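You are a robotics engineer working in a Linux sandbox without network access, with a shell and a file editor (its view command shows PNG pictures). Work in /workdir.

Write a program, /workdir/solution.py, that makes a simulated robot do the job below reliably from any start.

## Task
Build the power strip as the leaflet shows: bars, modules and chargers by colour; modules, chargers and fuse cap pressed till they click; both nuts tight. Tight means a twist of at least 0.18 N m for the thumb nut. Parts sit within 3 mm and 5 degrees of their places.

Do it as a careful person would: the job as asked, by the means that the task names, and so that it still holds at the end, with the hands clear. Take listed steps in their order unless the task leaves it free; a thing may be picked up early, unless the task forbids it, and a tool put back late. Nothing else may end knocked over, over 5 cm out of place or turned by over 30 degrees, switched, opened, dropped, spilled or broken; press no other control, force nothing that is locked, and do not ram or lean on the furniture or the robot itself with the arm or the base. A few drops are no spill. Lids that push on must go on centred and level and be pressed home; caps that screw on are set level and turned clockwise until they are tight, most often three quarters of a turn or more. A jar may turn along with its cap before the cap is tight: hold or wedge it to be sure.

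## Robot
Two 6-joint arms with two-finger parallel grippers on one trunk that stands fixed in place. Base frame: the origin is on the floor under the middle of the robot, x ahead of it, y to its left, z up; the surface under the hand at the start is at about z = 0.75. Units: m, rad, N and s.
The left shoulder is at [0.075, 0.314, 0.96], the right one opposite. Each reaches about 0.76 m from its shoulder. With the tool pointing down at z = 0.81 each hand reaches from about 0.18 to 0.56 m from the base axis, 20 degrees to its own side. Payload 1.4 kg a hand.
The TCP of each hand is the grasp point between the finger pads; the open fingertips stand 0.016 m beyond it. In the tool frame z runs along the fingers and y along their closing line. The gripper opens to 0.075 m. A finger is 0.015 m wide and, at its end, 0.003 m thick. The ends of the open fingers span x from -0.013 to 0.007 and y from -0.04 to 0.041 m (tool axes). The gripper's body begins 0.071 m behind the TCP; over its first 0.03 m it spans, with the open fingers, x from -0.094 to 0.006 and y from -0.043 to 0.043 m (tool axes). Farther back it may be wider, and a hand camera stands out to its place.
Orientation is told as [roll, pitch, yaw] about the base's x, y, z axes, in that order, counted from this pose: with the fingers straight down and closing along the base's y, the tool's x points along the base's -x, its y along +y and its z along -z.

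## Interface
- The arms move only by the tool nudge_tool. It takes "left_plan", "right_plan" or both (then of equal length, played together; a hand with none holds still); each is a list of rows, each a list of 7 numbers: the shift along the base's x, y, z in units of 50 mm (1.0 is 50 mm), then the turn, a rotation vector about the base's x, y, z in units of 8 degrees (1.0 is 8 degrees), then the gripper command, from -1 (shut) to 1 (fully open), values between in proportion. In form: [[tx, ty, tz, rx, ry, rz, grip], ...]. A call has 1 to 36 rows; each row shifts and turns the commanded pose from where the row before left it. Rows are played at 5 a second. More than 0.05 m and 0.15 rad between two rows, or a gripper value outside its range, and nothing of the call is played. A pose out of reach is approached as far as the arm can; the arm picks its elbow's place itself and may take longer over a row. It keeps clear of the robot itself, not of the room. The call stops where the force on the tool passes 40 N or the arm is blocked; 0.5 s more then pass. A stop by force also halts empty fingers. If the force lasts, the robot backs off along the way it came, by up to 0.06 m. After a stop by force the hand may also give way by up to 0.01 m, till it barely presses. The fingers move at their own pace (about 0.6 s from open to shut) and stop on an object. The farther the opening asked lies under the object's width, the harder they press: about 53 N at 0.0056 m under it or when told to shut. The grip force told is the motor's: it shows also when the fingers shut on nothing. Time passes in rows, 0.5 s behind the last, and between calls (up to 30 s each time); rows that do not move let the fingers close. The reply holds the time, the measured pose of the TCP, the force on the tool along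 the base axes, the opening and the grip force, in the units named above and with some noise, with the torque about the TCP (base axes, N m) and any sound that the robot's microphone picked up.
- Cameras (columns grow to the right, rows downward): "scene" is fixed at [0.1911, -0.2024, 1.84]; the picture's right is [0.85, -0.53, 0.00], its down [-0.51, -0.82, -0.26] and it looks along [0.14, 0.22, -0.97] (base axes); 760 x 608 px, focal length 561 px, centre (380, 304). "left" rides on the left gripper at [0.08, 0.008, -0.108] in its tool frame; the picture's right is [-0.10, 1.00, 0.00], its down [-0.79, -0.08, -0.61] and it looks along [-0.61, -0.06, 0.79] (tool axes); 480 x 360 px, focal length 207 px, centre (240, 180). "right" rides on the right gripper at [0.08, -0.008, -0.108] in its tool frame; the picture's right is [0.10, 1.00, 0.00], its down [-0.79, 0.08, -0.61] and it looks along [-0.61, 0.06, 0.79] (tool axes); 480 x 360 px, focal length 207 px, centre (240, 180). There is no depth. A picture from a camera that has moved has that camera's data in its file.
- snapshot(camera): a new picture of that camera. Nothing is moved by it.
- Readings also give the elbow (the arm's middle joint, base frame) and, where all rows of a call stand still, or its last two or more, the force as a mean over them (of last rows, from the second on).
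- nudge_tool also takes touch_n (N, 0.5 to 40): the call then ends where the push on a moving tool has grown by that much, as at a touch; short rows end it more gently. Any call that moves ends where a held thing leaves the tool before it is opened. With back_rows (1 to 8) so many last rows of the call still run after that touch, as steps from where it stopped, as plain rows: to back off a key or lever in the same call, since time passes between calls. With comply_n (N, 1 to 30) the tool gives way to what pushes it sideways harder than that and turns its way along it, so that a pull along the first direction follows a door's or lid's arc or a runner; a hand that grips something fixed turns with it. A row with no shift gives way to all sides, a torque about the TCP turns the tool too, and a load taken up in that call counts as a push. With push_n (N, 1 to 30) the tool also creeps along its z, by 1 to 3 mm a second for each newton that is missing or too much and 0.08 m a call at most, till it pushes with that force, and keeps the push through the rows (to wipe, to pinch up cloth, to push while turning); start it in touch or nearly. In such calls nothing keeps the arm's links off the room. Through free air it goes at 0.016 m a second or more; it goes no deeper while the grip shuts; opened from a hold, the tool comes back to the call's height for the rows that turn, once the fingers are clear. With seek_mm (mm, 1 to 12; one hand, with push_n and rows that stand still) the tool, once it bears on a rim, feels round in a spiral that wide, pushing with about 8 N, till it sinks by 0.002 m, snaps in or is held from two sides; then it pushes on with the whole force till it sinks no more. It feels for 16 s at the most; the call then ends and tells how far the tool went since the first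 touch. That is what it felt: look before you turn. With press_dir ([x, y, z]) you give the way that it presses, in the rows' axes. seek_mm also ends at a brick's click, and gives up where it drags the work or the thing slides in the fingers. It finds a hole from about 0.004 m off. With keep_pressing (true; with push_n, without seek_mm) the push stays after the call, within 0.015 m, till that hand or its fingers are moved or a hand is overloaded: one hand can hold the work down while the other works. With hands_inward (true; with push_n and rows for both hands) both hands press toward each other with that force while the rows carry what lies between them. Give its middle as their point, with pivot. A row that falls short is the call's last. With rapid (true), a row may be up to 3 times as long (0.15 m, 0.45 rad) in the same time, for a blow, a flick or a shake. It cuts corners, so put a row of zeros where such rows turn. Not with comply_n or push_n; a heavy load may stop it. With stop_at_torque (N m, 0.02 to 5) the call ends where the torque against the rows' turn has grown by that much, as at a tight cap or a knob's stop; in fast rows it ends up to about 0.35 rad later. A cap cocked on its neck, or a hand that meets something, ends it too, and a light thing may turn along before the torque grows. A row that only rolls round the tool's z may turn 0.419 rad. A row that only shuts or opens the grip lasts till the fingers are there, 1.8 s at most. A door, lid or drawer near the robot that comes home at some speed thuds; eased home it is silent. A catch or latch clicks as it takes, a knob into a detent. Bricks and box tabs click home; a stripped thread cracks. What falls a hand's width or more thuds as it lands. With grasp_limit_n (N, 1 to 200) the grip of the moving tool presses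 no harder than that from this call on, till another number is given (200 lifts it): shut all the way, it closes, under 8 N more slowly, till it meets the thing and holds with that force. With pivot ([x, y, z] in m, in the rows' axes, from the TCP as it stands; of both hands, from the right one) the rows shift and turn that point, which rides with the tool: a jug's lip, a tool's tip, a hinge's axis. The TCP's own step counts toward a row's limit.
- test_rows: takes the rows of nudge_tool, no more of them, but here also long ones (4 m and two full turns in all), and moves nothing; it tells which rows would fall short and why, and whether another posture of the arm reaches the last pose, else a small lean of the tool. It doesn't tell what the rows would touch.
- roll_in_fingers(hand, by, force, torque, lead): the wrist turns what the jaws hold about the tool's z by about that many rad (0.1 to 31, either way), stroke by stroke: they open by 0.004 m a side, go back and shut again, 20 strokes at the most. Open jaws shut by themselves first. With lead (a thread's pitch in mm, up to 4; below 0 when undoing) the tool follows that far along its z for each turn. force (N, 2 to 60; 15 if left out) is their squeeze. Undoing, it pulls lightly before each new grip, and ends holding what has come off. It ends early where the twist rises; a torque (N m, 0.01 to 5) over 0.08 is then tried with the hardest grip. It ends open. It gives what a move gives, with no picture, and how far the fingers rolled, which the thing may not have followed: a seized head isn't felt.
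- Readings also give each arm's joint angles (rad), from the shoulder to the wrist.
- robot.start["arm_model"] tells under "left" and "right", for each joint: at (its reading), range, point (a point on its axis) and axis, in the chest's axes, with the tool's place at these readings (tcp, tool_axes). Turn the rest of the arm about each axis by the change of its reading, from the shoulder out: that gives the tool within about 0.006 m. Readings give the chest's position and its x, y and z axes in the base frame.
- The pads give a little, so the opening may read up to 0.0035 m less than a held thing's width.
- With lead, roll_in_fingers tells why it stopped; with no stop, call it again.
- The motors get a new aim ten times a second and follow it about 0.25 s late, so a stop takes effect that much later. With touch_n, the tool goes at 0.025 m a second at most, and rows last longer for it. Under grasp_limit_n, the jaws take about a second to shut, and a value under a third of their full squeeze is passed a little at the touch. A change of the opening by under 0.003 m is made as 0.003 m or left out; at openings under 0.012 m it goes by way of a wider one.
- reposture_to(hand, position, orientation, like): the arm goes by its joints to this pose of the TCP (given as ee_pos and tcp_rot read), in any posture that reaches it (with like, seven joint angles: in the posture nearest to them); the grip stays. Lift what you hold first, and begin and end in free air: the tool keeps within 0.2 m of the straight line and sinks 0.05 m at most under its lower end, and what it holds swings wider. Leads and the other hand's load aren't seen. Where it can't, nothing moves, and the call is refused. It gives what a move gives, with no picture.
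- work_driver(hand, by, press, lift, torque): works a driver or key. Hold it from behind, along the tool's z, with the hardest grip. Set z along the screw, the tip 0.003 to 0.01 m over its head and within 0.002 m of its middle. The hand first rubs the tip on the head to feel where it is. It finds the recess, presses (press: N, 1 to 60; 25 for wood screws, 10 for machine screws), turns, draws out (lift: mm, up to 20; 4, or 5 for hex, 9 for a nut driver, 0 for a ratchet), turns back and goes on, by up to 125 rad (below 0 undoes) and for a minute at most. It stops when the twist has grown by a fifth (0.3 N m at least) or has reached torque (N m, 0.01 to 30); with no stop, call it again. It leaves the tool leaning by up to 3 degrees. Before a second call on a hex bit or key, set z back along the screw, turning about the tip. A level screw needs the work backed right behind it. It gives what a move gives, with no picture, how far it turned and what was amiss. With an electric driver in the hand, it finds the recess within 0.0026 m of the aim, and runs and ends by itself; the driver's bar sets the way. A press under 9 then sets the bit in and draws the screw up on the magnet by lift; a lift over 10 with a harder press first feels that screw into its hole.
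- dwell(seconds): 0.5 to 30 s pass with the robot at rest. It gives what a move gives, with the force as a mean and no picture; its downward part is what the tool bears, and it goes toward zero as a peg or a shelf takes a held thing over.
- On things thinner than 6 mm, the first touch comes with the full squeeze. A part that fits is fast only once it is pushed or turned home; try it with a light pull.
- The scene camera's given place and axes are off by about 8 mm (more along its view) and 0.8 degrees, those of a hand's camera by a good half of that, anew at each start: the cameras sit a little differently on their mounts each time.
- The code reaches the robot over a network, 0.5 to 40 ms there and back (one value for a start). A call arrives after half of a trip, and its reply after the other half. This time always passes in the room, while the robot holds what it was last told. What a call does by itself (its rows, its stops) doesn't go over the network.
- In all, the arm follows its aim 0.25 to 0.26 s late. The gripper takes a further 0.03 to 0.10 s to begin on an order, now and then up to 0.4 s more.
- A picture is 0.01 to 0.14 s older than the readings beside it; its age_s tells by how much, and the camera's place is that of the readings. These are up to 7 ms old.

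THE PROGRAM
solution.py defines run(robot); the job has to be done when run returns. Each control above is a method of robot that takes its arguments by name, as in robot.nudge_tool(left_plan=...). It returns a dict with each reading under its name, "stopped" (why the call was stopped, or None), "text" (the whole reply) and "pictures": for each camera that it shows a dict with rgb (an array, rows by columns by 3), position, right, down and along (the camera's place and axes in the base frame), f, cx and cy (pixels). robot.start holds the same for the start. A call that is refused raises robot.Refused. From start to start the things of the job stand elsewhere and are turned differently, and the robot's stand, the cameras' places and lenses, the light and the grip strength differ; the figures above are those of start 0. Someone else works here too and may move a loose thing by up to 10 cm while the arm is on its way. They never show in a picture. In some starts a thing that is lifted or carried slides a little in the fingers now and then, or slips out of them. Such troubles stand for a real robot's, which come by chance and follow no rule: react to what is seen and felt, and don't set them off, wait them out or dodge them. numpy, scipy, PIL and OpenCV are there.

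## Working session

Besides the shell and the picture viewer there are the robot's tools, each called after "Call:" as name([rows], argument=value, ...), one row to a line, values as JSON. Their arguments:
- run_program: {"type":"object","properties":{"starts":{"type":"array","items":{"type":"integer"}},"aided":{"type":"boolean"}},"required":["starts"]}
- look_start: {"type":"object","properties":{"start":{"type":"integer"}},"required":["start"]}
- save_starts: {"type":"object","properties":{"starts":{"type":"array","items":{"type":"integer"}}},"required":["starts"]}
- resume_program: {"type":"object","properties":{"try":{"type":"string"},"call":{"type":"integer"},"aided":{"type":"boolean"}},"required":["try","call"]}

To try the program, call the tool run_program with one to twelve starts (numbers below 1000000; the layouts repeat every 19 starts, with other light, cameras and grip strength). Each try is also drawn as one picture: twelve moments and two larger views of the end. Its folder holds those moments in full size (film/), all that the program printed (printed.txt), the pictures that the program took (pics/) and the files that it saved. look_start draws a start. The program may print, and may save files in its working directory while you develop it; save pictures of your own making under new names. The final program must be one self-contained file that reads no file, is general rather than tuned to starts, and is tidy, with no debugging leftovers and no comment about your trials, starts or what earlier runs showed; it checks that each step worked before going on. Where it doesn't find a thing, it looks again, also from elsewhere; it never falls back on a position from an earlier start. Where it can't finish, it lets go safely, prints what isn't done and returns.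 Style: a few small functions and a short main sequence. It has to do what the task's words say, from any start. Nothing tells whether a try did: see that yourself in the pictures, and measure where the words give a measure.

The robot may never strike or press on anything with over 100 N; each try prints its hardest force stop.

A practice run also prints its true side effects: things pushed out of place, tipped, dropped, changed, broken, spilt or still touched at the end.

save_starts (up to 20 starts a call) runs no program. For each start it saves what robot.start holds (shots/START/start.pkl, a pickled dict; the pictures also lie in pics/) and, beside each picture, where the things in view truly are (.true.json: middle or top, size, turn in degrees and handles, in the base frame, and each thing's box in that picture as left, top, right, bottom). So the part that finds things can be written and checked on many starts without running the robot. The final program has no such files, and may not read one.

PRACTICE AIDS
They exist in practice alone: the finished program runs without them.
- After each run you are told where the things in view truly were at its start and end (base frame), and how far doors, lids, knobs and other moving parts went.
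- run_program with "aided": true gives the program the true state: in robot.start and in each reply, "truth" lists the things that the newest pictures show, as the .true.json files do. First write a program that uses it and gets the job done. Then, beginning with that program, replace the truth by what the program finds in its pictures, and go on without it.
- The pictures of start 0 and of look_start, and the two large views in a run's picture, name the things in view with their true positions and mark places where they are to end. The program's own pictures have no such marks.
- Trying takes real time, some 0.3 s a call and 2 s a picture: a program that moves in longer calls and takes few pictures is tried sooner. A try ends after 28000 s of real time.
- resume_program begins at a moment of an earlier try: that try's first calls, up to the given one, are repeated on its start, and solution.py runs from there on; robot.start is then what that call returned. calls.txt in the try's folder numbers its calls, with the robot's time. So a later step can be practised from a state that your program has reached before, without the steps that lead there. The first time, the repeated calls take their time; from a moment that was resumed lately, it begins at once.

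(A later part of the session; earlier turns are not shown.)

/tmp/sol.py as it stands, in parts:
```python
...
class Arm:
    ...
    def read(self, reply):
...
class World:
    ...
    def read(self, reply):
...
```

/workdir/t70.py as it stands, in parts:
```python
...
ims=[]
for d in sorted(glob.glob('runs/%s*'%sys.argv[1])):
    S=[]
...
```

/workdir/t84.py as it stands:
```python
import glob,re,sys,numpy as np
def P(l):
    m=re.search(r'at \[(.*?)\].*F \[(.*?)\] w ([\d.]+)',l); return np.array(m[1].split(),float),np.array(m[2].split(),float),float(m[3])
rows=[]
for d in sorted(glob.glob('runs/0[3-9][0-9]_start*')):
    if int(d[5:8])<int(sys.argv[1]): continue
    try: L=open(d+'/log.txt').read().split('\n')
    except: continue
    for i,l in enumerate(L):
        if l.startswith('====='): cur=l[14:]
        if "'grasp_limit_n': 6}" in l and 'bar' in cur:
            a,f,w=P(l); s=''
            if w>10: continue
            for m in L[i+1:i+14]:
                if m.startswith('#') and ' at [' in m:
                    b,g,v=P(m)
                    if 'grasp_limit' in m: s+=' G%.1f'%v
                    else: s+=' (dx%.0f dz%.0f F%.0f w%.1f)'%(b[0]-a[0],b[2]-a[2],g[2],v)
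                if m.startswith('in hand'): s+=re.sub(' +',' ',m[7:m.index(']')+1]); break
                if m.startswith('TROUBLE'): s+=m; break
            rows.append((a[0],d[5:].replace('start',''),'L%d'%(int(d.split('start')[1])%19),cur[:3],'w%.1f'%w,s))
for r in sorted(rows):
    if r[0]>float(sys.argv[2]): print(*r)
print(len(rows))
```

```bash
cd /workdir && export OMP_NUM_THREADS=1; python3 t84.py 57 660; ./sm 057; ./st 057_start195 'install green bar' 44 '^see|route|KEEP|guess|miss' 220
```

```text
660.7 057_195 L5 gre w6.4  (dx3 dz16 F-1 w5.3) (dx24 dz53 F-0 w0.0)TROUBLE green bar: the arm was stopped
672.1 057_153 L1 gre w4.7  (dx-0 dz21 F0 w3.9) G2.3 [-2.7 -0.2 1.4 0.5 1.6 0.2]
673.4 057_191 L1 gre w4.9  (dx1 dz24 F-1 w3.8) G2.3 [-1.3 0.7 0.2 0.5 2.7 -0.2]
673.4 057_210 L1 gre w5.3  (dx0 dz18 F-1 w4.2) G2.3 [-1.4 0.3 1.7 1. 2.3 -0.5]
673.6 057_20 L1 gre w4.9  (dx1 dz23 F0 w4.1) G2.3 [-2.7 -0.3 2.3 0.7 1.7 0.2]
673.9 057_229 L1 gre w5.2  (dx2 dz21 F-0 w4.1) G2.3 [-0.6 0.4 2.2 0.4 1.9 -0.1]
674.2 057_39 L1 gre w5.3  (dx0 dz18 F-0 w4.0) G2.2 [-1.3 -0.2 0.7 1. 1.8 -0.1]
674.4 057_43 L5 gre w5.2  (dx-0 dz15 F-1 w4.4) (dx18 dz53 F-0 w0.0)TROUBLE green bar: the arm was stopped
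674.5 057_195 L5 gre w6.6  (dx2 dz17 F-0 w5.5) G3.5 [-2.5 -0.6 2.9 2.1 -0.9 -0.7]
675.0 057_24 L5 gre w6.5  (dx1 dz16 F-2 w5.5) G3.5 [-0.9 -1.3 3. 3.8 0.7 -1.8]
675.1 057_214 L5 gre w6.3  (dx2 dz14 F-1 w5.3) (dx8 dz29 F-1 w5.9) (dx6 dz28 F-1 w5.3) G2.1 [-0.2 0.6 3. 0.4 0.8 -0.3]
701.5 057_43 L5 gre w2.6  (dx-3 dz23 F-1 w2.6) G2.6 [-2. 0.4 1.3 0.5 -0.4 -0.3]
22
== 20 L1 #232: broBA:h2 <<brown bar: it has missed its clips>> greBA:h1:[ 2.7 -0.3 1. -0.3 -0.2 0. ]
== 24 L5 #178: broBA:h1 greBA {#135 11 (left hand): the force on the tool passed its limit at 40 N (the reading} <<green bar: the arm was stopped>>
== 39 L1 #232: broBA:h5 greBA:h1
== 43 L5 #170: broBA greBA {#105 5 (left hand): the held thing left the tool; the commanded pose is now the } <<green bar: the arm was stopped>>
== 153 L1 #643: broBA:h1 greBA:h2 <<green bar: it has missed its clips>> <<green bar: it does not go in>> <<green bar: it does not go in>>:h2
== 191 L1 #181: broBA:h1 greBA:h1
== 195 L5 #202: broBA greBA {#110 12 (left hand): the held thing left the tool; the commanded pose is now the} <<green bar: the arm was stopped>> <<green bar: it is not where it was>> {#149 6 (left hand): the held thing left the tool; the commanded pose is now the } <<green bar: the arm was stopped>> <<green bar: no hand can bring it to its place>> <<green bar: no hand can bring it to its place>> <<green bar: no hand can bring it to its place>> <<green bar: no hand can bring it to its place>> <<green bar: no hand can bring it to its place>>
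== 210 L1 #166: broBA:h1 greBA:[ 0.2 0.3 1.2 -0.3 -4.1 0.7]
== 214 L5 #158: broBA greBA:h1
== 229 L1 #159: broBA:h1 greBA
===== install green bar
way green bar 29.2212 [(0, 4274, 3)] 4 2
#93 160.3 r 13 at [260.4 -479.2 948.9] lag [-3.3 -2.2 2.3] F [2.6 -1.7 -0.2] w 20.0
#94 162.8 l 9 at [659.7 184. 817.3] lag [-0.8 -0.9 -1.6] F [-0.7 -0.1 0.2] w 28.3
#95 shot 46 left
#96 164.1 l 3 at [660.8 183.1 796. ] lag [2.3 -1. 0.8] F [-1.3 0.5 -0.2] w 17.4
#97 165.0 l 2 at [661.1 182. 796.7] lag [1.3 -1. -0.4] F [-1.2 0. -1. ] w 17.4
#98 165.9 l 2 at [662.6 182.1 793.9] lag [0.7 0.8 2.1] F [3.6 0.4 -0.2] w 17.4
#99 shot 47 left
#100 167.1 l 2 at [662. 182.2 795.3] lag [1.7 1.5 6. ] F [-1.2 -0.3 0.6] w 17.4 felt [-4.3 -0.7 -10.4 0.3 1.3 0. ]
#101 168.4 l 4 at [675.6 181.1 777.1] lag [-1. 1.1 -1.2] F [-3.1 0. 0.3] w 17.4
#102 169.3 l 2 at [674.1 183.1 773.4] lag [-1.5 1. -2.1] F [-2.2 -0.2 -0.7] w 17.4
#103 170.5 l 3 at [674.1 182.9 772.1] lag [-6.8 -0.1 -16.9] F [-2.1 1.7 3.9] w 17.2 felt [-11.6 6.4 -11.3 0.8 3.1 1.2]
#104 shot 48 left
 TRUE green bar est [682.5 110.2 761.9] 92.5 true {[0.679, 0.114, 0.761], 'yaw': -87.0, 'tilt': 0}
#105 172.5 l 2 {G: 6} at [674.5 183.6 770.7] lag [-6.3 0.1 -15.5] F [-1.1 1.2 4.2] w 6.6 felt [-13.7 5.8 -14.7 0.8 3.9 1.1]
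#106 174.5 l 7 at [676.2 183.8 787.7] lag [11.9 -0.7 12.6] F [-2.2 -0.1 -0.3] w 5.5 felt [-10.7 -0.2 -10.4 0.1 2.7 0.1]
#107 175.4 l 2 {G: 200} at [672.5 183.7 784.6] lag [15.3 -1. 15.5] F [2.4 0.3 -0.3] w 3.5 felt [-14.2 5.6 -14.8 0.3 4.8 2.3]
#108 shot 49 left
 TRUE green bar est [679.9 109.9 773.7] 92.7 true {[0.676, 0.113, 0.768], 'yaw': -86.0, 'tilt': 14}
in hand [-2.5 -0.6 2.9 2.1 -0.9 -0.7] 0.0035
#110 178.7 l 14 at [541.9 -7.5 835.1] lag [0.2 -0.2 0.4] F [0.1 -0.1 -0.1] w 0.0 stopped in row 12 (left hand): the held thing left the tool
TROUBLE green bar: the arm was stopped
#111 180.8 l 2 {G: 200} at [541.8 -7.7 835. ] lag [0.2 -0.1 0.6] F [1.5 -0.4 0. ] w 15.0
#112 182.3 l 5 at [537.3 -8.2 877.6] lag [1.8 0.1 7. ] F [0.2 1.2 -0.9] w 15.0
#113 186.9 l 20 at [259. 479. 952.] lag [-0.1 0.1 0.3] F [2.5 2. 1. ] w 15.0
#114 191.7 r 21 at [458.7 -85.9 949.5] lag [-2. -4.2 0.4] F [-1.2 -0.5 -0.4] w 75.0
#115 shot 50 right
#116 194.0 r 8 at [517.6 -216.4 930.6] lag [-3. -2.4 4.4] F [2.1 0.1 0.4] w 75.0
#117 shot 51 right
#118 197.0 r 12 at [325.5 -107.3 926.1] lag [-4.4 -1.8 5.1] F [2. 0.8 0.3] w 75.0
#119 shot 52 right
#120 201.9 r 21 at [263.5 -478.6 951.9] lag [-5.7 -4. 1.6] F [1. 0.5 -0.1] w 75.0
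#121 206.7 l 21 at [450.7 80.4 946.6] lag [2.9 0.4 -1.3] F [-2.7 1.1 -1.3] w 75.0
#122 shot 53 left
discover green bar [0.15, 0.11, 0.11, 0.11, 0.11]
discover green bar [0.12, 0.08, 0.08, 0.08, 0.07]
discover green bar [0.15, 0.08, 0.07, 0.07, 0.07]
way green bar 35.0278 [(1, 6116, 3)] 4 2
#123 220.9 l 20 at [261.6 479.2 949.1] lag [1.4 0.4 1.5] F [0.5 0.2 -0.4] w 75.0
#124 225.8 r 21 at [653.9 -40.3 809.8] lag [-5.5 -2.1 -1.9] F [0.6 0.4 0.2] w 27.4
#125 shot 54 right
TROUBLE green bar: it is not where it was
#126 230.4 r 18 at [469.1 -108.4 916.3] lag [-3.8 -2. 6.5] F [0.7 0. -0. ] w 75.0
```

```bash
cd /workdir && cat src/dbg.py exp/m_one.py; ls runs/057_start195 runs/057_start24 runs/057_start214 runs/057_start43| grep state; grep -h "TRUE green" runs/057_start{195,24,214,43,153,191,210,229,20,39}/log.txt | grep -v "'tilt': 0" | cut -c1-250 | head -30
```

```text
import pickle, copy
_LOG = []
_TW = []
_SHOTS = []
np.set_printoptions(precision=1, suppress=True, linewidth=200)
def note(*a):
    if not _LOG: _LOG.append(open('log.txt', 'w'))
    a = [(x / doubt(1, 1)) if isinstance(x, np.ndarray) and x.shape == (6,) else round(float(x), 4) if isinstance(x, (float, np.floating)) else x for x in a]
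    print(*a, file=_LOG[0], flush=True)
_CALLS = [0]
_TRUTH = {}
class Spy:
    def __init__(s, r): s.r = r; s.start = r.start; s.Refused = r.Refused
    def __getattr__(s, n):
        def f(**k):
            _CALLS[0] += 1
            r = getattr(s.r, n)(**k)
            if 'truth' in r: _TRUTH['t'] = r['truth']
            return r
        return f
def played(arm, rows, options, reply):
    extra = [l for l in reply['text'].split('\n') if not l.startswith(('left_', 'right_', 'chest', 'clock', 'left joints', 'right joints'))]
    note('#%d' % _CALLS[0], reply['clock'], arm.name[0], len(rows), options or '', 'at', arm.where()[:3, 3] * 1e3, 'lag', gap(arm.aim, arm.reading)[:3] * 1e3, 'F', arm.force, 'w', arm.width * 1e3, *(['felt', gap(arm.felt_aim(), arm.aim)] if size(gap(arm.felt_aim(), arm.aim)[:3]) > 0.009 else []), *extra)
def shot(rig, arm, picture):
    w = rig.world
    _SHOTS.append(dict(call=_CALLS[0], arm=arm.name, pic={**picture, 'rgb': cv2.imencode('.png', picture['rgb'])[1]}, truth=_TRUTH.get('t'), cov=w.cov.astype(np.float64),
        arms=[{k: copy.copy(v) if k != 'held' else (w.parts.index(v) if v else None) for k, v in a.__dict__.items()} for a in w.arms],
        parts=[dict(name=p.name, local=p.local.copy(), slot=p.slot, parent=None if p.parent is None else (w.arms + w.parts).index(p.parent)) for p in w.parts]))
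    note('#%d' % _CALLS[0], 'shot', len(_SHOTS) - 1, arm.name)
    with open('shots.pkl', 'ab') as f: pickle.dump(_SHOTS[-1], f)
    _SHOTS[-1] = None


import io, base64
class _P(pickle.Pickler):
    def persistent_id(s, o):
        if isinstance(o, type) and globals().get(o.__name__) is o and o.__module__ == World.__module__: return ('g', o.__name__)
        if o is SHADED_BAR: return ('g', 'SHADED_BAR')
        if o is FALLEN_FUSE: return ('g', 'FALLEN_FUSE')
        if isinstance(o, Shape): return ('s', [k for k, v in SHAPES.items() if v is o][0])
        if isinstance(o, Spy): return ('r', 0)
def keep(name, *state):
    with open('state_%d_%s.pkl' % (_CALLS[0], name.replace(' ', '_')), 'wb') as f: _P(f).dump((_CALLS[0], state))
    import resource; note('KEEP', _CALLS[0], name, 'RSS', resource.getrusage(resource.RUSAGE_SELF).ru_maxrss // 1024, 'cpu', round(time.process_time()))
def revive(robot, data):
    class U(pickle.Unpickler):
        def persistent_load(s, p): return globals()[p[1]] if p[0] == 'g' else SHAPES[p[1]] if p[0] == 's' else robot
    _CALLS[0], state = U(io.BytesIO(data)).load()
    return state
_NM = {'strip chassis': 'chassis', 'module deck': 'deck', 'fuse module': 'black module', 'lamp module': 'grey module', 'usb module': 'green module', 'cartridge fuse': 'fuse'}
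def _nm(n): return _NM.get(n, n.replace(' bus', '').replace(' socket', '').replace(' test', ''))
def told(part):
    c = apply(part.where(), (part.shape.low + part.shape.high) / 2)
    m = sorted([t for t in _TRUTH.get('t') or [] if _nm(t['name']) == part.name], key=lambda t: size(c - t['centre']))
    note('  TRUE', part.name, 'est', c * 1e3, round(heading(part.where()[:3, 0]), 1), 'true', {k: v for k, v in m[0].items() if k not in ('name', 'box')} if m else None)

_DROP = {}
def inject(rig, arm, part, T):
    rng = _DROP.get('rng')
    if not rng or part.kind not in _DROP['kinds'] or part.failed or rng.random() > _DROP['p']: return
    park(rig, rig.other(arm)); joints = route(rig.world, arm, T)
    k = int(rng.integers(5, 10))
    aims = [arm.aim]
    for q in joints[:k + 2]: aims += lerp(aims[-1], moved(forward(arm.side, q), arm.trim), 0.049, 0.149)
    steps = [gap(b, a) for a, b in zip(aims, aims[1:])]
    if len(steps) > 30: rig.send(arm, steps[:-30][:36]); steps = steps[-30:]
    rows = [[*map(float, s / doubt(50, 8)), -1.0 if i < len(steps) - 3 else float(min(2 * (arm.held_width + 0.006) / OPEN - 1, 1))] for i, s in enumerate(steps)]
    rig.world.read(rig.robot.nudge_tool(**{arm.name + '_plan': rows})); arm.aim = aims[-1]
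    rig.grip(arm, 0)
    note('DROP', part.name, k, len(joints), part.where()[:3, 3] * 1e3, 'on chassis', (inv(rig.chassis.where()) @ part.where())[:3, 3] * 1e3, arm.width)
    rig.robot.snapshot(camera='scene'); told(part); rig.view(arm); told(part)
    raise Trouble('dropped')
def run(robot):
    robot = Spy(robot)
    try:
        rig, = revive(robot, _STATE)
        print(attempt(rig, install_next, rig.steps))
    except Exception as e:
        import traceback; note(traceback.format_exc()); print('EXC', repr(e)[:200])
state_110_trouble.pkl
state_125_trouble.pkl
state_149_trouble.pkl
state_162_trouble.pkl
state_172_trouble.pkl
state_182_trouble.pkl
state_192_trouble.pkl
state_202_trouble.pkl
state_48_stock.pkl
state_61_over_brown_bar.pkl
state_92_brown_bar.pkl
state_112_over_green_bar.pkl
state_158_green_bar.pkl
state_48_stock.pkl
state_64_over_brown_bar.pkl
state_95_brown_bar.pkl
state_120_brown_bar.pkl
state_135_trouble.pkl
state_138_over_green_bar.pkl
state_178_green_bar.pkl
state_48_stock.pkl
state_65_over_brown_bar.pkl
state_105_trouble.pkl
state_130_over_green_bar.pkl
state_170_green_bar.pkl
state_48_stock.pkl
state_62_over_brown_bar.pkl
state_93_brown_bar.pkl
  TRUE green bar est [679.9 109.9 773.7] 92.7 true {'centre': [0.676, 0.113, 0.768], 'size': [0.289, 0.003, 0.018], 'yaw': -86.0, 'tilt': 14, 'foot_top_z': [0.751, 0.784]}
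  TRUE green bar est [680.5 109.3 773.5] 93.1 true {'centre': [0.676, 0.113, 0.768], 'size': [0.289, 0.003, 0.018], 'yaw': -86.0, 'tilt': 14, 'foot_top_z': [0.751, 0.786]}
  TRUE green bar est [679.1 111.7 774.3] 93.0 true {'centre': [0.676, 0.112, 0.768], 'size': [0.289, 0.003, 0.018], 'yaw': -86.0, 'tilt': 19, 'foot_top_z': [0.754, 0.783]}
  TRUE green bar est [709.8 112.7 783.3] 95.2 true {'centre': [0.708, 0.115, 0.78], 'size': [0.289, 0.003, 0.018], 'yaw': -84.0, 'tilt': 29, 'foot_top_z': [0.771, 0.789]}
  TRUE green bar est [674.9 165.9 780.2] 93.7 true {'centre': [0.675, 0.163, 0.773], 'size': [0.289, 0.003, 0.018], 'yaw': -86.0, 'tilt': 18, 'foot_top_z': [0.751, 0.796]}
  TRUE green bar est [536.3 -15.8 786.4] 93.3 true {'centre': [0.535, -0.011, 0.778], 'size': [0.289, 0.003, 0.018], 'yaw': -87.0, 'tilt': 4, 'foot_top_z': [0.758, 0.797]}
  TRUE green bar est [531.4 -17.3 810.1] 93.5 true {'centre': [0.53, -0.013, 0.801], 'size': [0.289, 0.003, 0.018], 'yaw': -87.0, 'tilt': 4, 'foot_top_z': [0.782, 0.819]}
  TRUE green bar est [676.2 166.3 779.7] 93.8 true {'centre': [0.675, 0.163, 0.773], 'size': [0.289, 0.003, 0.018], 'yaw': -86.0, 'tilt': 18, 'foot_top_z': [0.751, 0.794]}
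  TRUE green bar est [676.8 167.5 777.2] 94.0 true {'centre': [0.675, 0.163, 0.771], 'size': [0.289, 0.003, 0.018], 'yaw': -86.0, 'tilt': 16, 'foot_top_z': [0.751, 0.792]}
  TRUE green bar est [677.  165.5 777.2] 93.3 true {'centre': [0.676, 0.163, 0.772], 'size': [0.289, 0.003, 0.018], 'yaw': -86.0, 'tilt': 17, 'foot_top_z': [0.751, 0.793]}
  TRUE green bar est [676.  166.8 780. ] 93.5 true {'centre': [0.675, 0.163, 0.772], 'size': [0.289, 0.003, 0.018], 'yaw': -86.0, 'tilt': 18, 'foot_top_z': [0.751, 0.793]}
  TRUE green bar est [676.8 166.2 776.8] 93.7 true {'centre': [0.675, 0.163, 0.771], 'size': [0.289, 0.003, 0.018], 'yaw': -86.0, 'tilt': 16, 'foot_top_z': [0.751, 0.792]}
```

```bash
cd /workdir && cat > t85.py <<'E'
# after-lift truth of bars: t85.py RUNS...
import sys,glob,re
rows=[]
for r in sys.argv[1:]:
  for d in sorted(glob.glob('runs/%s*'%r)):
    try: L=open(d+'/log.txt').read().split('\n')
    except: continue
    s=int(d.split('start')[1])
    for i,l in enumerate(L):
        if l.startswith('in hand') and ' bar ' in L[i-1] and 'foot_top' in L[i-1]:
            t=L[i-1]; est=[float(x) for x in t[t.index('[')+1:t.index(']')].split()]
            tr=eval(t[t.index('{'):]); g=[k for k in L[max(0,i-25):i] if "'grasp_limit_n': 6" in k]
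            rows.append('L%02d %s %s x%d w%s dz_est %4.1f foot %d top %d tilt %d %s'%(s%19,t.split()[1],d[5:].replace('start',''),est[0],re.search(r' w ([\d.]+)',g[-1])[1] if g else '-',est[2]-tr['centre'][2]*1e3,tr['foot_top_z'][0]*1e3-750,tr['foot_top_z'][1]*1e3-750,tr['tilt'],re.sub(' +',' ',l[8:])))
print('\n'.join(sorted(rows)))
E
python3 t85.py 055 057 039 | cut -c1-120
```

```text
L01 blue 055_191 x611 w3.0 dz_est  0.4 foot 25 top 46 tilt 5 [-0.4 -0.2 -1.1 0. 0.2 -0.1] 0.0023
L01 brown 055_191 x643 w3.4 dz_est  6.0 foot 7 top 50 tilt 13 [-2.9 0.6 0.9 0.3 2.6 -0.4] 0.0023
L01 brown 057_153 x643 w3.1 dz_est  4.5 foot 9 top 50 tilt 14 [-2.2 -0.1 1.7 -0.1 1.6 0.1] 0.0023
L01 brown 057_191 x649 w3.4 dz_est  5.2 foot 21 top 60 tilt 14 [-1.4 0.7 0.4 -0.1 2. -0.5] 0.0023
L01 brown 057_20 x643 w3.5 dz_est  8.2 foot 0 top 52 tilt 14 [-3.7 0. 2.1 0.1 2.6 0.1] 0.0023
L01 brown 057_210 x644 w3.0 dz_est  5.0 foot 10 top 51 tilt 14 [-2.3 0.2 1.5 0. 1.6 -0.3] 0.0023
L01 brown 057_229 x645 w3.2 dz_est  5.5 foot 9 top 51 tilt 14 [-1.4 0. 1.5 -0.1 1.4 -0. ] 0.0023
L01 brown 057_39 x644 w3.4 dz_est  5.8 foot 4 top 48 tilt 14 [ 0. 0. -0.6 0.2 1.8 -0. ] 0.0022
L01 green 057_153 x531 w- dz_est  9.1 foot 32 top 69 tilt 4 [-0.4 -0.4 -4. -0.3 0.3 0.1] 0.0021
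L01 green 057_153 x674 w4.7 dz_est  7.2 foot 1 top 46 tilt 18 [-2.7 -0.2 1.4 0.5 1.6 0.2] 0.0023
L01 green 057_191 x676 w4.9 dz_est  6.7 foot 1 top 44 tilt 18 [-1.3 0.7 0.2 0.5 2.7 -0.2] 0.0023
L01 green 057_20 x676 w4.9 dz_est  8.0 foot 1 top 43 tilt 18 [-2.7 -0.3 2.3 0.7 1.7 0.2] 0.0023
L01 green 057_210 x676 w5.3 dz_est  6.2 foot 1 top 42 tilt 16 [-1.4 0.3 1.7 1. 2.3 -0.5] 0.0023
L01 green 057_229 x677 w5.2 dz_est  5.2 foot 1 top 43 tilt 17 [-0.6 0.4 2.2 0.4 1.9 -0.1] 0.0023
L01 green 057_39 x676 w5.3 dz_est  5.8 foot 1 top 42 tilt 16 [-1.3 -0.2 0.7 1. 1.8 -0.1] 0.0022
L03 blue 039_136 x510 w- dz_est -0.3 foot 27 top 46 tilt 1 [-0.2 -0.1 -1.1 0. 0.2 0.1] 0.0022
L03 brown 039_136 x543 w- dz_est  0.1 foot 28 top 47 tilt 1 [ 0.3 -0.1 -2.5 -0.1 -0.3 0.1] 0.0022
L03 green 039_136 x485 w- dz_est  0.8 foot 26 top 44 tilt 0 [ 0.2 -0. -0.9 -0.2 1. -0.2] 0.0026
L03 green 039_136 x603 w- dz_est  2.8 foot 24 top 29 tilt 90 [ 2.3 -0.7 -2.3 0.2 -0.5 -0.5] 0.0174
L05 blue 055_214 x612 w2.9 dz_est  1.2 foot 21 top 43 tilt 8 [ 2. -0.3 -1.1 0.4 0.9 -0.1] 0.0023
L05 brown 055_214 x646 w3.4 dz_est  5.2 foot 3 top 45 tilt 15 [-2.2 0.9 3.1 0.1 2. -0.2] 0.0023
L05 brown 057_195 x645 w3.5 dz_est  4.6 foot 0 top 42 tilt 15 [-0.7 0.8 1.6 0.4 2.9 -0.4] 0.0022
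L05 brown 057_214 x646 w3.4 dz_est  4.7 foot 2 top 46 tilt 15 [-0.6 1.2 2.2 0.3 3.4 -0.5] 0.0023
L05 brown 057_24 x645 w3.5 dz_est  5.9 foot 4 top 51 tilt 16 [-0.1 1.1 3.1 -0. 4.2 -0.4] 0.0022
L05 brown 057_43 x646 w4.2 dz_est  5.8 foot 1 top 44 tilt 14 [-3.4 1. 3.9 0.4 2.3 -0.4] 0.0023
L05 green 055_214 x677 w5.3 dz_est  9.5 foot 1 top 40 tilt 20 [-1.1 1.2 3.4 0.5 1.2 -0.8] 0.0023
L05 green 057_195 x679 w6.6 dz_est  5.7 foot 1 top 34 tilt 14 [-2.5 -0.6 2.9 2.1 -0.9 -0.7] 0.0035
L05 green 057_214 x679 w6.3 dz_est  6.3 foot 4 top 33 tilt 19 [-0.2 0.6 3. 0.4 0.8 -0.3] 0.0021
L05 green 057_24 x680 w6.5 dz_est  5.5 foot 1 top 36 tilt 14 [-0.9 -1.3 3. 3.8 0.7 -1.8] 0.0035
L05 green 057_43 x709 w2.6 dz_est  3.3 foot 21 top 39 tilt 29 [-2. 0.4 1.3 0.5 -0.4 -0.3] 0.0026
L07 blue 039_159 x413 w- dz_est  0.4 foot 30 top 49 tilt 0 [ 0.4 -0.1 -1.4 0. 0.3 -0. ] 0.0028
L07 brown 039_140 x446 w- dz_est -0.2 foot 29 top 48 tilt 0 [ 0.3 -0.1 -2.9 0. -0.1 -0. ] 0.0024
L07 brown 039_159 x446 w- dz_est -0.8 foot 30 top 48 tilt 0 [-0.3 -0.1 -2.9 -0. -0.2 -0. ] 0.0024
L07 green 039_159 x351 w- dz_est  0.5 foot 104 top 122 tilt 46 [ 1.8 0.1 -0.3 -0.2 0.4 -0. ] 0.0024
L07 green 039_159 x505 w- dz_est  1.6 foot 25 top 28 tilt 90 [-0.2 -0.1 -1.5 -0.2 -0.6 0.1] 0.0175
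L09 blue 039_142 x562 w- dz_est  0.4 foot 28 top 46 tilt 0 [ 0.3 -0. -1. -1. -0.5 -0.1] 0.0025
L09 blue 055_218 x563 w- dz_est  0.5 foot 29 top 47 tilt 0 [-0.8 -0.1 0.4 0.6 -0.9 -0.5] 0.0022
L09 brown 039_142 x594 w3.0 dz_est -0.1 foot 27 top 47 tilt 7 [-0.8 -0.3 -1.3 -0.1 -0.1 0.1] 0.0023
L09 brown 055_218 x596 w2.8 dz_est  0.4 foot 30 top 50 tilt 9 [ 1.2 -0.1 -0.9 -0. 0.3 -0.2] 0.0022
L09 green 039_142 x636 w2.9 dz_est  1.7 foot 26 top 45 tilt 17 [-0.8 0.1 -0.8 0.8 0.3 -0.2] 0.0023
L09 green 055_218 x350 w- dz_est  4.0 foot 101 top 119 tilt 46 [-3.8 -0. -3. -0.2 1.1 -0.2] 0.0022
L09 green 055_218 x611 w- dz_est  2.4 foot 32 top 37 tilt 90 [ 2.5 0.4 -2.7 -0. 0.7 0.3] 0.0169
L09 green 055_218 x636 w2.8 dz_est  1.1 foot 29 top 48 tilt 17 [-0.9 0. -0.4 0.9 0.2 -0.4] 0.0022
L10 blue 039_143 x560 w- dz_est -0.1 foot 28 top 46 tilt 0 [ 1.2 -0.1 -1.7 0. 2.6 0.4] 0.0025
L10 brown 039_143 x591 w2.8 dz_est -0.5 foot 26 top 45 tilt 5 [ 0.6 -0. 0.5 -0.1 -0.1 0. ] 0.0022
L10 green 039_143 x671 w2.8 dz_est  1.5 foot 22 top 40 tilt 23 [ 1. 0.2 -0.7 -0. 0.1 0. ] 0.0022
L11 blue 039_144 x559 w- dz_est  0.2 foot 28 top 47 tilt 0 [ 0.8 -0.1 -1. 0.2 0.6 0.2] 0.0024
L11 blue 055_220 x560 w- dz_est  0.2 foot 27 top 46 tilt 0 [ 1.1 -0.3 -0.2 0.4 1.1 0.1] 0.0025
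L11 brown 039_144 x676 w2.8 dz_est  1.7 foot 21 top 39 tilt 27 [-0.2 -0.1 -0.3 0.1 -0.9 0.2] 0.0022
L11 brown 055_220 x677 w2.8 dz_est  2.3 foot 23 top 41 tilt 28 [-1. 0.2 -1.1 0.4 -0.2 -0.1] 0.0023
L11 green 039_144 x627 w2.8 dz_est  0.8 foot 28 top 47 tilt 12 [ 0. 0. -1.1 0.2 0.5 0.2] 0.0022
L11 green 055_220 x626 w2.8 dz_est  0.5 foot 26 top 45 tilt 9 [ 2.1 -0.1 -0.2 0.3 0.7 0.2] 0.0023
L13 blue 055_127 x463 w- dz_est  0.5 foot 29 top 48 tilt 0 [ 0.3 -0.2 -1.7 0.6 0.3 -0.1] 0.0026
L13 brown 055_127 x497 w- dz_est  0.2 foot 29 top 47 tilt 0 [ 1.3 -0.3 -1.2 -0.2 -0.1 0.3] 0.0024
L13 green 055_127 x585 w2.9 dz_est  1.1 foot 31 top 49 tilt 8 [-0.9 -0.1 -1.2 0.4 0.4 0. ] 0.0024
L14 blue 055_204 x509 w- dz_est -0.5 foot 28 top 48 tilt 0 [-0.1 -0.3 -0.3 0.5 0. -0.4] 0.0024
L14 brown 055_204 x542 w- dz_est -1.3 foot 26 top 46 tilt 1 [ 0.6 -0.2 -2.3 -0.4 -0.4 0.3] 0.0021
L14 green 055_204 x599 w3.0 dz_est  3.9 foot 30 top 48 tilt 10 [-1. 0.2 -2.6 0.3 -0. 0.1] 0.0021
L15 blue 039_148 x463 w- dz_est  0.5 foot 30 top 48 tilt 0 [ 0.1 -0. -1.2 0. 0.3 0.1] 0.0027
L15 blue 055_129 x465 w- dz_est  0.1 foot 29 top 48 tilt 0 [-0.4 -0.1 2.2 -0.1 0.1 0. ] 0.0025
L15 brown 039_148 x493 w- dz_est -0.9 foot 28 top 47 tilt 1 [ 0.4 -0.1 -2.8 -0.1 -0.1 -0. ] 0.0023
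L15 brown 055_129 x496 w- dz_est -0.4 foot 29 top 47 tilt 1 [-0.1 0. -3.5 0. -0.1 -0. ] 0.0023
L15 green 039_148 x540 w- dz_est  0.4 foot 29 top 47 tilt 0 [ 0.4 0. -1.6 -0.1 0.2 0. ] 0.0027
L15 green 055_129 x541 w- dz_est  0.8 foot 27 top 45 tilt 0 [ 0.2 0.1 -0.2 -0. -0.2 -0.1] 0.0025
L17 blue 039_150 x463 w- dz_est  0.3 foot 28 top 47 tilt 0 [-0.9 -0.1 -1.4 0.1 0.1 0.1] 0.0022
L17 blue 055_150 x460 w- dz_est  0.2 foot 28 top 48 tilt 0 [-0.2 -0.1 -1.3 0.1 0.4 0.1] 0.0022
L17 blue 055_226 x461 w- dz_est  0.4 foot 28 top 47 tilt 0 [ 0.2 -0.1 0.7 0. -0.6 0.1] 0.0022
L17 brown 039_150 x493 w- dz_est -0.6 foot 25 top 44 tilt 1 [ 1.5 -0.1 2. -0.3 1. 0.2] 0.0022
L17 brown 055_150 x492 w- dz_est  0.3 foot 25 top 45 tilt 1 [-0.7 -0.1 -1.7 -0.4 0.4 0.3] 0.0022
L17 brown 055_226 x494 w- dz_est  0.1 foot 26 top 46 tilt 0 [-0.4 -0. -1.8 -0.3 -0.5 0.2] 0.0022
L17 green 039_150 x558 w- dz_est  2.5 foot 26 top 45 tilt 1 [ 1.1 -0.1 1. 0.2 1.2 0.3] 0.0028
L17 green 055_150 x557 w- dz_est  2.4 foot 21 top 40 tilt 1 [-0.9 -0.1 -0.7 0.2 1.1 0.2] 0.0028
L17 green 055_226 x559 w- dz_est  1.8 foot 23 top 42 tilt 1 [ 0.2 -0.1 -0.1 0.1 0.8 0.3] 0.0028
L18 blue 039_151 x612 w3.0 dz_est  0.8 foot 25 top 48 tilt 6 [-0.1 0.1 3.4 0. 0.3 0.1] 0.0023
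L18 blue 039_170 x613 w2.9 dz_est  0.5 foot 24 top 46 tilt 6 [-1.9 0. -0.5 0. -0. 0.2] 0.0023
L18 blue 055_208 x612 w2.9 dz_est  0.2 foot 27 top 47 tilt 5 [ 2. -0.6 -0.5 0.4 1. 0. ] 0.0022
L18 brown 039_151 x644 w3.4 dz_est  2.6 foot 13 top 54 tilt 14 [-2.7 0.5 2.6 -1.9 2.4 0.2] 0.0023
L18 brown 039_170 x644 w3.4 dz_est  4.0 foot 9 top 49 tilt 14 [-0.5 0.2 2.2 0.1 0.8 -0.5] 0.0021
L18 brown 055_208 x646 w3.5 dz_est  6.5 foot 8 top 54 tilt 14 [-1.8 -0.1 1.6 -0.2 2.3 0.1] 0.0022
L18 green 039_151 x708 w2.7 dz_est  2.3 foot 19 top 37 tilt 26 [ 1.7 0. 1.5 -0.1 -1.2 -0.2] 0.0027
L18 green 039_170 x711 w2.6 dz_est  3.4 foot 17 top 36 tilt 26 [-0.2 -0.5 2.8 0.5 -0.6 0.1] 0.0026
L18 green 055_208 x714 w2.9 dz_est  3.6 foot 25 top 44 tilt 25 [-1.2 -0.8 1.8 1. -1. -0.1] 0.0022
```

```bash
cd /workdir && export OMP_NUM_THREADS=1; cat t73.py t37.py; ./st 057_start153 'install green bar' 75 '^see|route|KEEP|guess|miss|^#.* [lr] [0-9]+ at' 170 | tail -66; cat src/f_world.py
```

```text
from t37 import *
run=sys.argv[1]; name=sys.argv[2]; sh=shots(run)
for i in map(int,sys.argv[3:]):
    d=sh[i]; w,arm,v=world_of(S,d,run)
    p=[p for p in w.parts if p.name==name][0]; c=[p for p in w.parts if p.name=='chassis'][0]
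    t={t['name']:t for t in d['truth'] or []}
    b=[v for k,v in t.items() if S._nm(k)==name]; 
    est=apply(p.where(),(p.shape.low+p.shape.high)/2); ce=apply(c.where(),(c.shape.low+c.shape.high)/2)
    zs=apply(p.where(),p.shape.corners)[:,2]
    print(i,d['arm'],(est*1e3).round(1),(zs.min()*1e3).round(1),(zs.max()*1e3).round(1),round(heading(p.where()[:3,0]),1),'true',b and (b[0]['centre'],b[0]['foot_top_z'],b[0]['yaw']),'chassis',(ce*1e3).round(1))
from lib import *
import sys,glob
S=sol(); globals().update({k:v for k,v in S.__dict__.items() if not k.startswith('__')})
np.set_printoptions(precision=3,suppress=True)
def state(f):
    class R: start=None; Refused=Exception
    return S.revive(R,open(glob.glob(f)[0],'rb').read())[0]
if __name__=='__main__':
  rig=state('runs/034_start81/state_224_trouble.pkl'); w=rig.world
  part=[p for p in w.parts if p.name=='deck'][0]
  print(part.where(), rig.chassis.where())
  G=Grasps(part); h=part.where()@G.taken; g=rig.chassis.where()@seats(part)[0]@G.held
  R=Relief(w,[part])
  for a in w.arms:
    c0=reach_costs(a,h,.015); c1=reach_costs(a,g,.045)
    print(a.name,np.isfinite(c0).sum(),np.isfinite(c1).sum(),np.isfinite(c0+c1).sum(), a.error[6:12]/DEG, a.error[:3]*1e3)
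    for i in np.flatnonzero(np.isfinite(c0))[::12]:
        print(i,G.widths[i],c0[i],c1[i],crowd_costs(R,h[[i]],G.widths[[i]]),crowd_costs(R,g[[i]],G.widths[[i]]),(a.joints_for(h[i])/DEG).round(),(a.joints_for(g[i])/DEG).round())
#110 shot 54 left
 TRUE green bar est [680.4 167.3 761.1] 92.9 true {[0.679, 0.164, 0.761], 'yaw': -87.0, 'tilt': 0}
#111 172.2 l 2 {G: 6} at [672.1 237.7 770.7] lag [-4.9 -1.9 -15.7] F [-1. 0.8 3.7] w 4.7 felt [-12.7 4.9 -9. 0.5 3.1 0.8]
#112 174.1 l 7 at [671.8 237.4 791.3] lag [7.3 -0.6 7. ] F [-2.2 0.6 0.3] w 3.9 felt [-8.7 1.5 -9.2 0.3 1.9 0.5]
#113 175.0 l 2 {G: 200} at [667.8 237.5 790.5] lag [11.3 -0.7 7.8] F [-4.1 0.2 -0.7] w 2.3 felt [-9.1 2.9 -4. 0.3 2.2 0.8]
#114 shot 55 left
 TRUE green bar est [674.9 165.9 780.2] 93.7 true {[0.675, 0.163, 0.773], 'yaw': -86.0, 'tilt': 18}
in hand [-2.7 -0.2 1.4 0.5 1.6 0.2] 0.0023
#115 179.2 l 17 at [531.6 44.9 816. ] lag [1.4 -2.1 -0.6] F [-0.3 -0.3 -0.5] w 2.3
#116 182.8 r 15 at [539.6 -246.5 889.9] lag [0.7 0.5 -1.2] F [-3.9 -0.1 -1. ] w 20.0
#117 shot 56 right
#118 shot 57 left
#119 shot 58 left
#120 shot 59 right
#121 184.8 l 3 at [531.7 45.5 798.5] lag [4. -1.5 4.9] F [-3.7 0. -0.7] w 2.3
 off 43.0 [-0.2 -3.6 21. -0.4 0.7 -0.1] [0. -0.] False [-3.7 0. -0.7]
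#122 shot 60 left
#123 shot 61 right
#124 186.4 l 3 at [534.4 45.5 798.1] lag [3.2 -0.2 -2.1] F [0.5 0. -1.1] w 2.3
 off 21.5 [0.3 -0.9 20.6 -0. 0.2 -0. ] [0. -0.] False [0.5 0. -1.1]
#125 shot 62 left
#126 shot 63 right
#127 187.9 l 3 at [535.3 46.7 795.8] lag [3.1 -1.5 -2.4] F [-0.1 0.1 2.8] w 2.3 felt [-10.5 7.4 -11. 2.6 2.2 0.7]
 off 22.0 [-1. 0.1 18.3 0. 0.3 0.1] [0. -0.] False [-0.1 0.1 2.8]
#128 shot 64 left
#129 shot 65 right
#130 189.4 l 3 at [535.1 46.7 795.9] lag [2.7 -2.3 -2.5] F [1.3 -0.4 1.1] w 2.3
 off 19.1 [-1. -0.1 18.4 0. 0.3 0.1] [0. -0.] False [1.3 -0.4 1.1]
#131 shot 66 left
#132 shot 67 right
#133 190.9 l 3 at [535.5 46.6 795.8] lag [2.3 -3. -5.3] F [0.1 0.1 2.8] w 2.3 felt [-9.8 8.7 -8.2 2.5 1.9 0.7]
 off 19.0 [-0.9 0.3 18.4 0.1 0.2 0.2] [0. -0.] False [0.1 0.1 2.8]
#134 shot 68 left
#135 shot 69 right
#136 192.4 l 3 at [535.9 45.4 802.6] lag [4.7 -3.7 8.7] F [-1.7 0.4 -0.8] w 2.3
 off 18.9 [-0.3 0.5 25.3 -0.1 0. 0.1] [-0. 0.] True [-1.7 0.4 -0.8]
#137 shot 70 left
#138 shot 71 right
#139 194.0 l 3 at [535.3 45.8 797.7] lag [3.1 -3.2 3.2] F [0.9 -0.2 -0.7] w 2.3
 off 25.1 [-0.7 -0.2 20.4 0.1 0. -0.1] [-0. 0.] False [0.9 -0.2 -0.7]
#140 shot 72 left
#141 shot 73 right
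#142 195.6 l 3 at [536.1 45.4 794.4] lag [2.2 -2.6 0.1] F [0.1 0.7 -1.2] w 2.3
 off 20.4 [-0.3 0.9 17. 0. 0.1 0.2] [-0. 0.] False [0.1 0.7 -1.2]
#143 shot 74 left
#144 shot 75 right
#145 197.1 l 3 at [535.5 45.5 790.9] lag [2.4 -2.5 -0. ] F [0.5 -0.5 -0.4] w 2.3
 off 17.2 [-0.4 0. 13.6 0. 0. 0.1] [-0. 0.] False [0.5 -0.5 -0.4]
#146 shot 76 left
#147 shot 77 right
#148 198.7 l 3 at [536.8 44.4 788.5] lag [1.5 -0.8 -1.1] F [-0.2 0.3 0.5] w 2.3
 off 13.9 [0.8 1. 11.4 0.3 -0.2 -0.2] [-0. 0.] False [-0.2 0.3 0.5]
#149 shot 78 left
#150 shot 79 right
#151 200.4 l 3 at [537.1 44.4 787.9] lag [0.9 0.1 -2.5] F [1.5 -0.2 0.2] w 2.3
 off 11.9 [0.9 1.5 10.9 0.4 -0.3 -0.1] [-0. 0.] False [1.5 -0.2 0.2]
#152 shot 80 left
#153 shot 81 right
#154 202.0 l 3 at [537.3 43.2 786.7] lag [0.5 1.8 -4.4] F [3.2 -0.4 0.5] w 2.3
 off 11.7 [2.1 1.6 10.2 0.7 -0.7 -0.1] [-0. 0.] False [3.2 -0.4 0.5]
#155 shot 82 left
#156 shot 83 right
#157 203.6 l 3 at [532.6 45.8 790.4] lag [7.3 -2.4 11.9] F [-0.9 -0.3 -1.2] w 2.3
 off 11.4 [-0.8 -3. 12.9 -0.4 0.1 0. ] [0. -0.4] True [-0.9 -0.3 -1.2]
#158 shot 84 left
#159 shot 85 right
# ---------------------------------------------------------------- what is known

class Part:
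    """A thing, with its pose on its parent: the table (None), the chassis or an arm."""

    def __init__(self, name):
        self.name, self.kind, self.shape = name, name.split()[-1], SHAPES[name]
        self.parent, self.local, self.slot, self.measured_in = None, np.eye(4), None, None
        self.long, self.homes, self.taken, self.seat, self.failed = self.shape.high[0] > 0.06, [], np.eye(4), None, []
        self.inspected, self.dropped, self.fitted, self.stuck, self.strokes = False, False, False, 0, 0

    @property
    def proof(self):
        """The share of its edges that has to show; less for pale things."""
        return 0.35 if self.name.startswith("white") or self.shape is FALLEN_FUSE else 0.5

    def where(self):
        return self.parent.where() @ self.local if self.parent else self.local

    def tipped(self):
        return abs(self.where()[2, 2]) < 0.5

    def fallen(self):
        return self.kind in FALLEN_HOLDS and tilt(self.where()) > 35

    def slopes(self, count):
        above = self.parent.where() if self.parent else np.eye(4)
        slopes = carried(above, self.where()) @ self.parent.slopes(count) if self.parent else np.zeros((6, count))
        slopes[:, self.slot] = both(above[:3, :3])
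        return slopes

    def absorb(self, step):
        self.local = moved(self.local, step)


class World:
    """A Kalman filter over the errors of both arms and the poses of all parts."""

    def __init__(self, start):
        self.cov, self.parts = np.zeros((0, 0)), []
        self.arms = [self.enrol(Arm(name, start), Arm.ERRORS) for name in ("left", "right")]

    def enrol(self, item, spread):
        item.slot = len(self.cov) + np.arange(len(spread))
        self.cov = np.pad(self.cov, (0, len(spread)))
        self.cov[item.slot, item.slot] = spread ** 2
        return item

    def add(self, name):
        return self.enrol(Part(name), np.zeros(6))

    def loosen(self, item, spread, keep=1.0):
        """Makes a part's pose, or an arm's passing error, less certain by standard deviations or by a covariance."""
        slot = item.slot[-6:]
        self.cov[slot] *= keep
        self.cov[:, slot] *= keep
        self.cov[np.ix_(slot, slot)] += np.diag(spread ** 2) if spread.ndim == 1 else spread

    def put(self, part, parent, local, spread):
        self.forget(part)
        self.parts.append(part)
        part.parent, part.local, part.measured_in = parent, local, None
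        self.loosen(part, spread, keep=0)

    def forget(self, part):
        self.parts = [other for other in self.parts if other is not part]

    def relative(self, part, frame, offset=np.eye(4)):
        """A part's pose seen from a frame (an arm, a part or the table), and its slopes over the filter's state."""
        origin, T, slopes = frame.where() if frame else np.eye(4), part.where(), part.slopes(len(self.cov))
        if frame:
            slopes = slopes - carried(origin, T) @ frame.slopes(len(self.cov))
        return inv(origin @ offset) @ T, both((origin @ offset)[:3, :3].T) @ slopes

    def attach(self, part, parent, spread):
        change = np.eye(len(self.cov))
        part.local, change[part.slot] = self.relative(part, parent)
        part.parent, part.measured_in, self.cov = parent, None, change @ self.cov @ change.T
        self.loosen(part, spread)

    def correct(self, slopes, information, pull):
        gain = self.cov @ slopes.T @ np.linalg.inv(np.eye(6) + information @ slopes @ self.cov @ slopes.T)
        self.cov = self.cov - gain @ information @ slopes @ self.cov
        self.cov = (self.cov + self.cov.T) / 2
        for item in self.arms + self.parts:
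            item.absorb((gain @ pull)[item.slot])

    def expect(self, part, local, spread):
        """Takes in that a part must lie near this pose on its parent."""
        self.correct(np.eye(len(self.cov))[part.slot], np.diag(spread ** -2), gap(local, part.local) / spread ** 2)

    def read(self, reply):
        for arm in self.arms:
            before, force = arm.reading, arm.force
            arm.read(reply)
            way = size(gap(arm.reading, before) * [1, 1, 1, 0.2, 0.2, 0.2]) + abs(arm.force[2] - force[2]) * MM
            keep = np.exp(-way / 0.08)
            arm.error[-6:] *= keep
            self.loosen(arm, Arm.ERRORS[-6:] * np.sqrt(1 - keep ** 2 + min(way / (5 * MM), 0.3)), keep)

    def saved(self):
        return self.cov.copy(), [arm.error.copy() for arm in self.arms], [(p, p.parent, p.local) for p in self.parts]

    def restore(self, saved):
        self.cov, self.parts = saved[0].copy(), [part for part, _, _ in saved[2]]
        for arm, error in zip(self.arms, saved[1]):
            arm.error = error.copy()
        for part, parent, local in saved[2]:
            part.parent, part.local = parent, local

    def postures(self):
        return [(arm.reading, arm.q, arm.play, arm.width) for arm in self.arms]

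    def recall(self, postures):
        """Sets the arms as they stood at another moment, to use a picture from then."""
        for arm, posture in zip(self.arms, postures):
            arm.reading, arm.q, arm.play, arm.width = posture
            arm.error[-6:] = 0
            self.loosen(arm, Arm.ERRORS[-6:], keep=0)

    @contextmanager
    def looking_back(self):
        now = self.postures()
        yield
        self.recall(now)

    def hint(self, arm, part, T, spread):
        """Takes in that a part shows near T as reckoned by this arm."""
        local, slopes = self.relative(part, arm)
        self.correct(slopes, np.diag(spread ** -2), gap(inv(arm.where()) @ T, local) / spread ** 2)

    def scene(self, camera, without=None):
        """All shapes with their poses in a camera's frame."""
        robot = [(shape, arm.where() @ T) for arm in self.arms for shape, T in arm.hand()] + [(CHEST, np.eye(4))]
        return [(shape, inv(camera) @ T) for shape, T in robot + [(p.shape, p.where()) for p in self.parts if p is not without]]

    def see(self, arm, view, part, slips=()):
        """Updates a part from a picture and gives the share of its edges found; None where it is out of sight.

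        Slips are covariances of further ways it may have moved, taken on only where they fit the picture clearly better."""
        T, slopes = self.relative(part, arm, arm.mount)
        others = self.scene(arm.where() @ arm.mount, part)
        edges = visible_edges(view, part.shape, T, others)
        if len(edges.points) < min(len(part.shape.points) / 30, 60):
            return None
        spread, own = slopes @ self.cov @ slopes.T, slopes[:, part.slot]
        range_error = T[:3, 3] * size(T[:3, 3]) / view.focal / np.ptp(part.shape.body, axis=0).max()
        floor = np.diag(doubt(0.12, 0.04) ** 2) + np.pad(np.outer(range_error, range_error), (0, 3))
        steady, share, evidence = fit_shape(view, part.shape, T, spread + floor, others)
        taken = np.zeros(6)
        for slip in slips if share < 0.85 else ():
            slipped, other, found = fit_shape(view, part.shape, T, spread + floor + own @ slip @ own.T, others)
            shift = ((view.pixels(apply(slipped, edges.points)) - view.pixels(apply(steady, edges.points))) * edges.across).sum(1)
            if other > share + 0.08 and (part.parent is None or share < part.proof or np.abs(shift).max() > 2):
                share, evidence, taken = other, found, slip
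        if share >= part.proof and (part.measured_in is not arm or taken.any()):
            part.measured_in = arm if part.parent is arm else part.measured_in
            self.loosen(part, taken)
            soften = np.linalg.inv(np.eye(6) + evidence[0] @ floor)
            self.correct(slopes, soften @ evidence[0], soften @ evidence[1])
        note("see", arm.name, part.name, len(edges.points), round(share, 2), taken.any(), gap(self.relative(part, arm, arm.mount)[0], T))  #D
        return share
```

```bash
cd /workdir && export OMP_NUM_THREADS=1; python3 t73.py 057_start153 'green bar' 55 56 57 58 59 60 61 62 66 72 80 84; ./st 057_start153 '#114 shot' 22 'route|KEEP|guess|miss|^#.* [lr] [0-9]+ at' 170; python3 sh.py 057_start153 55 56 58 61
```

```text
55 left [675.4 167.1 780. ] 770.9 789.1 93.7 true ([0.675, 0.163, 0.773], [0.751, 0.796], -86.0) chassis [539.  -26.2 785.4]
56 right [536.  -26.5 807.7] 797.2 818.3 93.4 true ([0.535, -0.029, 0.801], [0.782, 0.82], -86.0) chassis [539.  -26.2 785.4]
57 left [534.4 -27.3 803.9] 788.9 819.0 93.0 true ([0.535, -0.029, 0.801], [0.782, 0.82], -86.0) chassis [539.1 -26.1 785.4]
58 left [535.  -27.9 803.9] 788.3 819.5 93.0 true ([0.535, -0.029, 0.801], [0.782, 0.82], -86.0) chassis [539.  -25.9 785.4]
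59 right [535.1 -27.9 803.8] 788.3 819.4 93.0 true ([0.535, -0.029, 0.801], [0.782, 0.82], -86.0) chassis [538.9 -25.9 785.4]
60 left [535.3 -25.9 788. ] 777.3 798.7 93.0 true ([0.534, -0.028, 0.786], [0.772, 0.799], -87.0) chassis [538.9 -25.9 785.4]
61 right [534.7 -25.9 788. ] 777.7 798.3 92.8 true ([0.534, -0.027, 0.786], [0.772, 0.799], -87.0) chassis [538.9 -25.9 785.4]
62 left [538.  -26.3 787.6] 778.1 797.1 93.1 true ([0.538, -0.027, 0.786], [0.773, 0.799], -86.0) chassis [538.9 -25.9 785.4]
66 left [538.7 -25.  785.4] 775.6 795.1 93.2 true ([0.539, -0.027, 0.784], [0.771, 0.796], -86.0) chassis [538.9 -26.  785.4]
72 left [538.6 -26.  787.4] 778.3 796.4 93.0 true ([0.539, -0.028, 0.786], [0.774, 0.797], -87.0) chassis [538.9 -26.  785.4]
80 left [540.4 -27.5 777.8] 768.2 787.5 93.1 true ([0.54, -0.029, 0.777], [0.766, 0.788], -87.0) chassis [538.9 -26.  785.4]
84 left [535.9 -26.  779.9] 770.6 789.2 93.2 true ([0.535, -0.028, 0.778], [0.767, 0.79], -87.0) chassis [538.9 -26.  785.4]
#114 shot 55 left
see left green bar 115 0.8 False [-0.1 0.8 0.2 1.8 -0.8 -0. ]
see left blue bar 411 0.74 False [0.2 -0.4 -1.2 0.1 -0. 0. ]
 TRUE green bar est [674.9 165.9 780.2] 93.7 true {[0.675, 0.163, 0.773], 'yaw': -86.0, 'tilt': 18}
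in hand [-2.7 -0.2 1.4 0.5 1.6 0.2] 0.0023
#115 179.2 l 17 at [531.6 44.9 816. ] lag [1.4 -2.1 -0.6] F [-0.3 -0.3 -0.5] w 2.3
#116 182.8 r 15 at [539.6 -246.5 889.9] lag [0.7 0.5 -1.2] F [-3.9 -0.1 -1. ] w 20.0
#117 shot 56 right
see right chassis 500 0.69 False [-0.3 -0. 0.1 -0.1 0. 0.2]
see right green bar 400 0.7 False [-0.4 -4.2 0.8 -0.5 0.7 1.7]
#118 shot 57 left
see left green bar 136 0.71 False [0. 0. 0. 0. 0. 0.]
see left chassis 500 0.87 False [-1.4 -1.9 -0.3 0.3 -0.2 -0.1]
see left brown bar 72 0.99 False [-0. 0. 0. -0. 0. 0.]
#119 shot 58 left
see left green bar 60 0.46 False [0. 0. 0. 0. 0. 0.]
see left chassis 500 0.89 False [-0. -0.2 0.1 0.1 0. 0.1]
see left brown bar 71 0.99 False [-0. -0. 0. -0. 0. 0.]
#120 shot 59 right
see right chassis 500 0.79 False [-0.1 0. -0.1 -0. 0. 0. ]
see right green bar 97 0.9 False [-0. -0.6 0.3 -0.2 0.1 0.2]
#121 184.8 l 3 at [531.7 45.5 798.5] lag [4. -1.5 4.9] F [-3.7 0. -0.7] w 2.3
```

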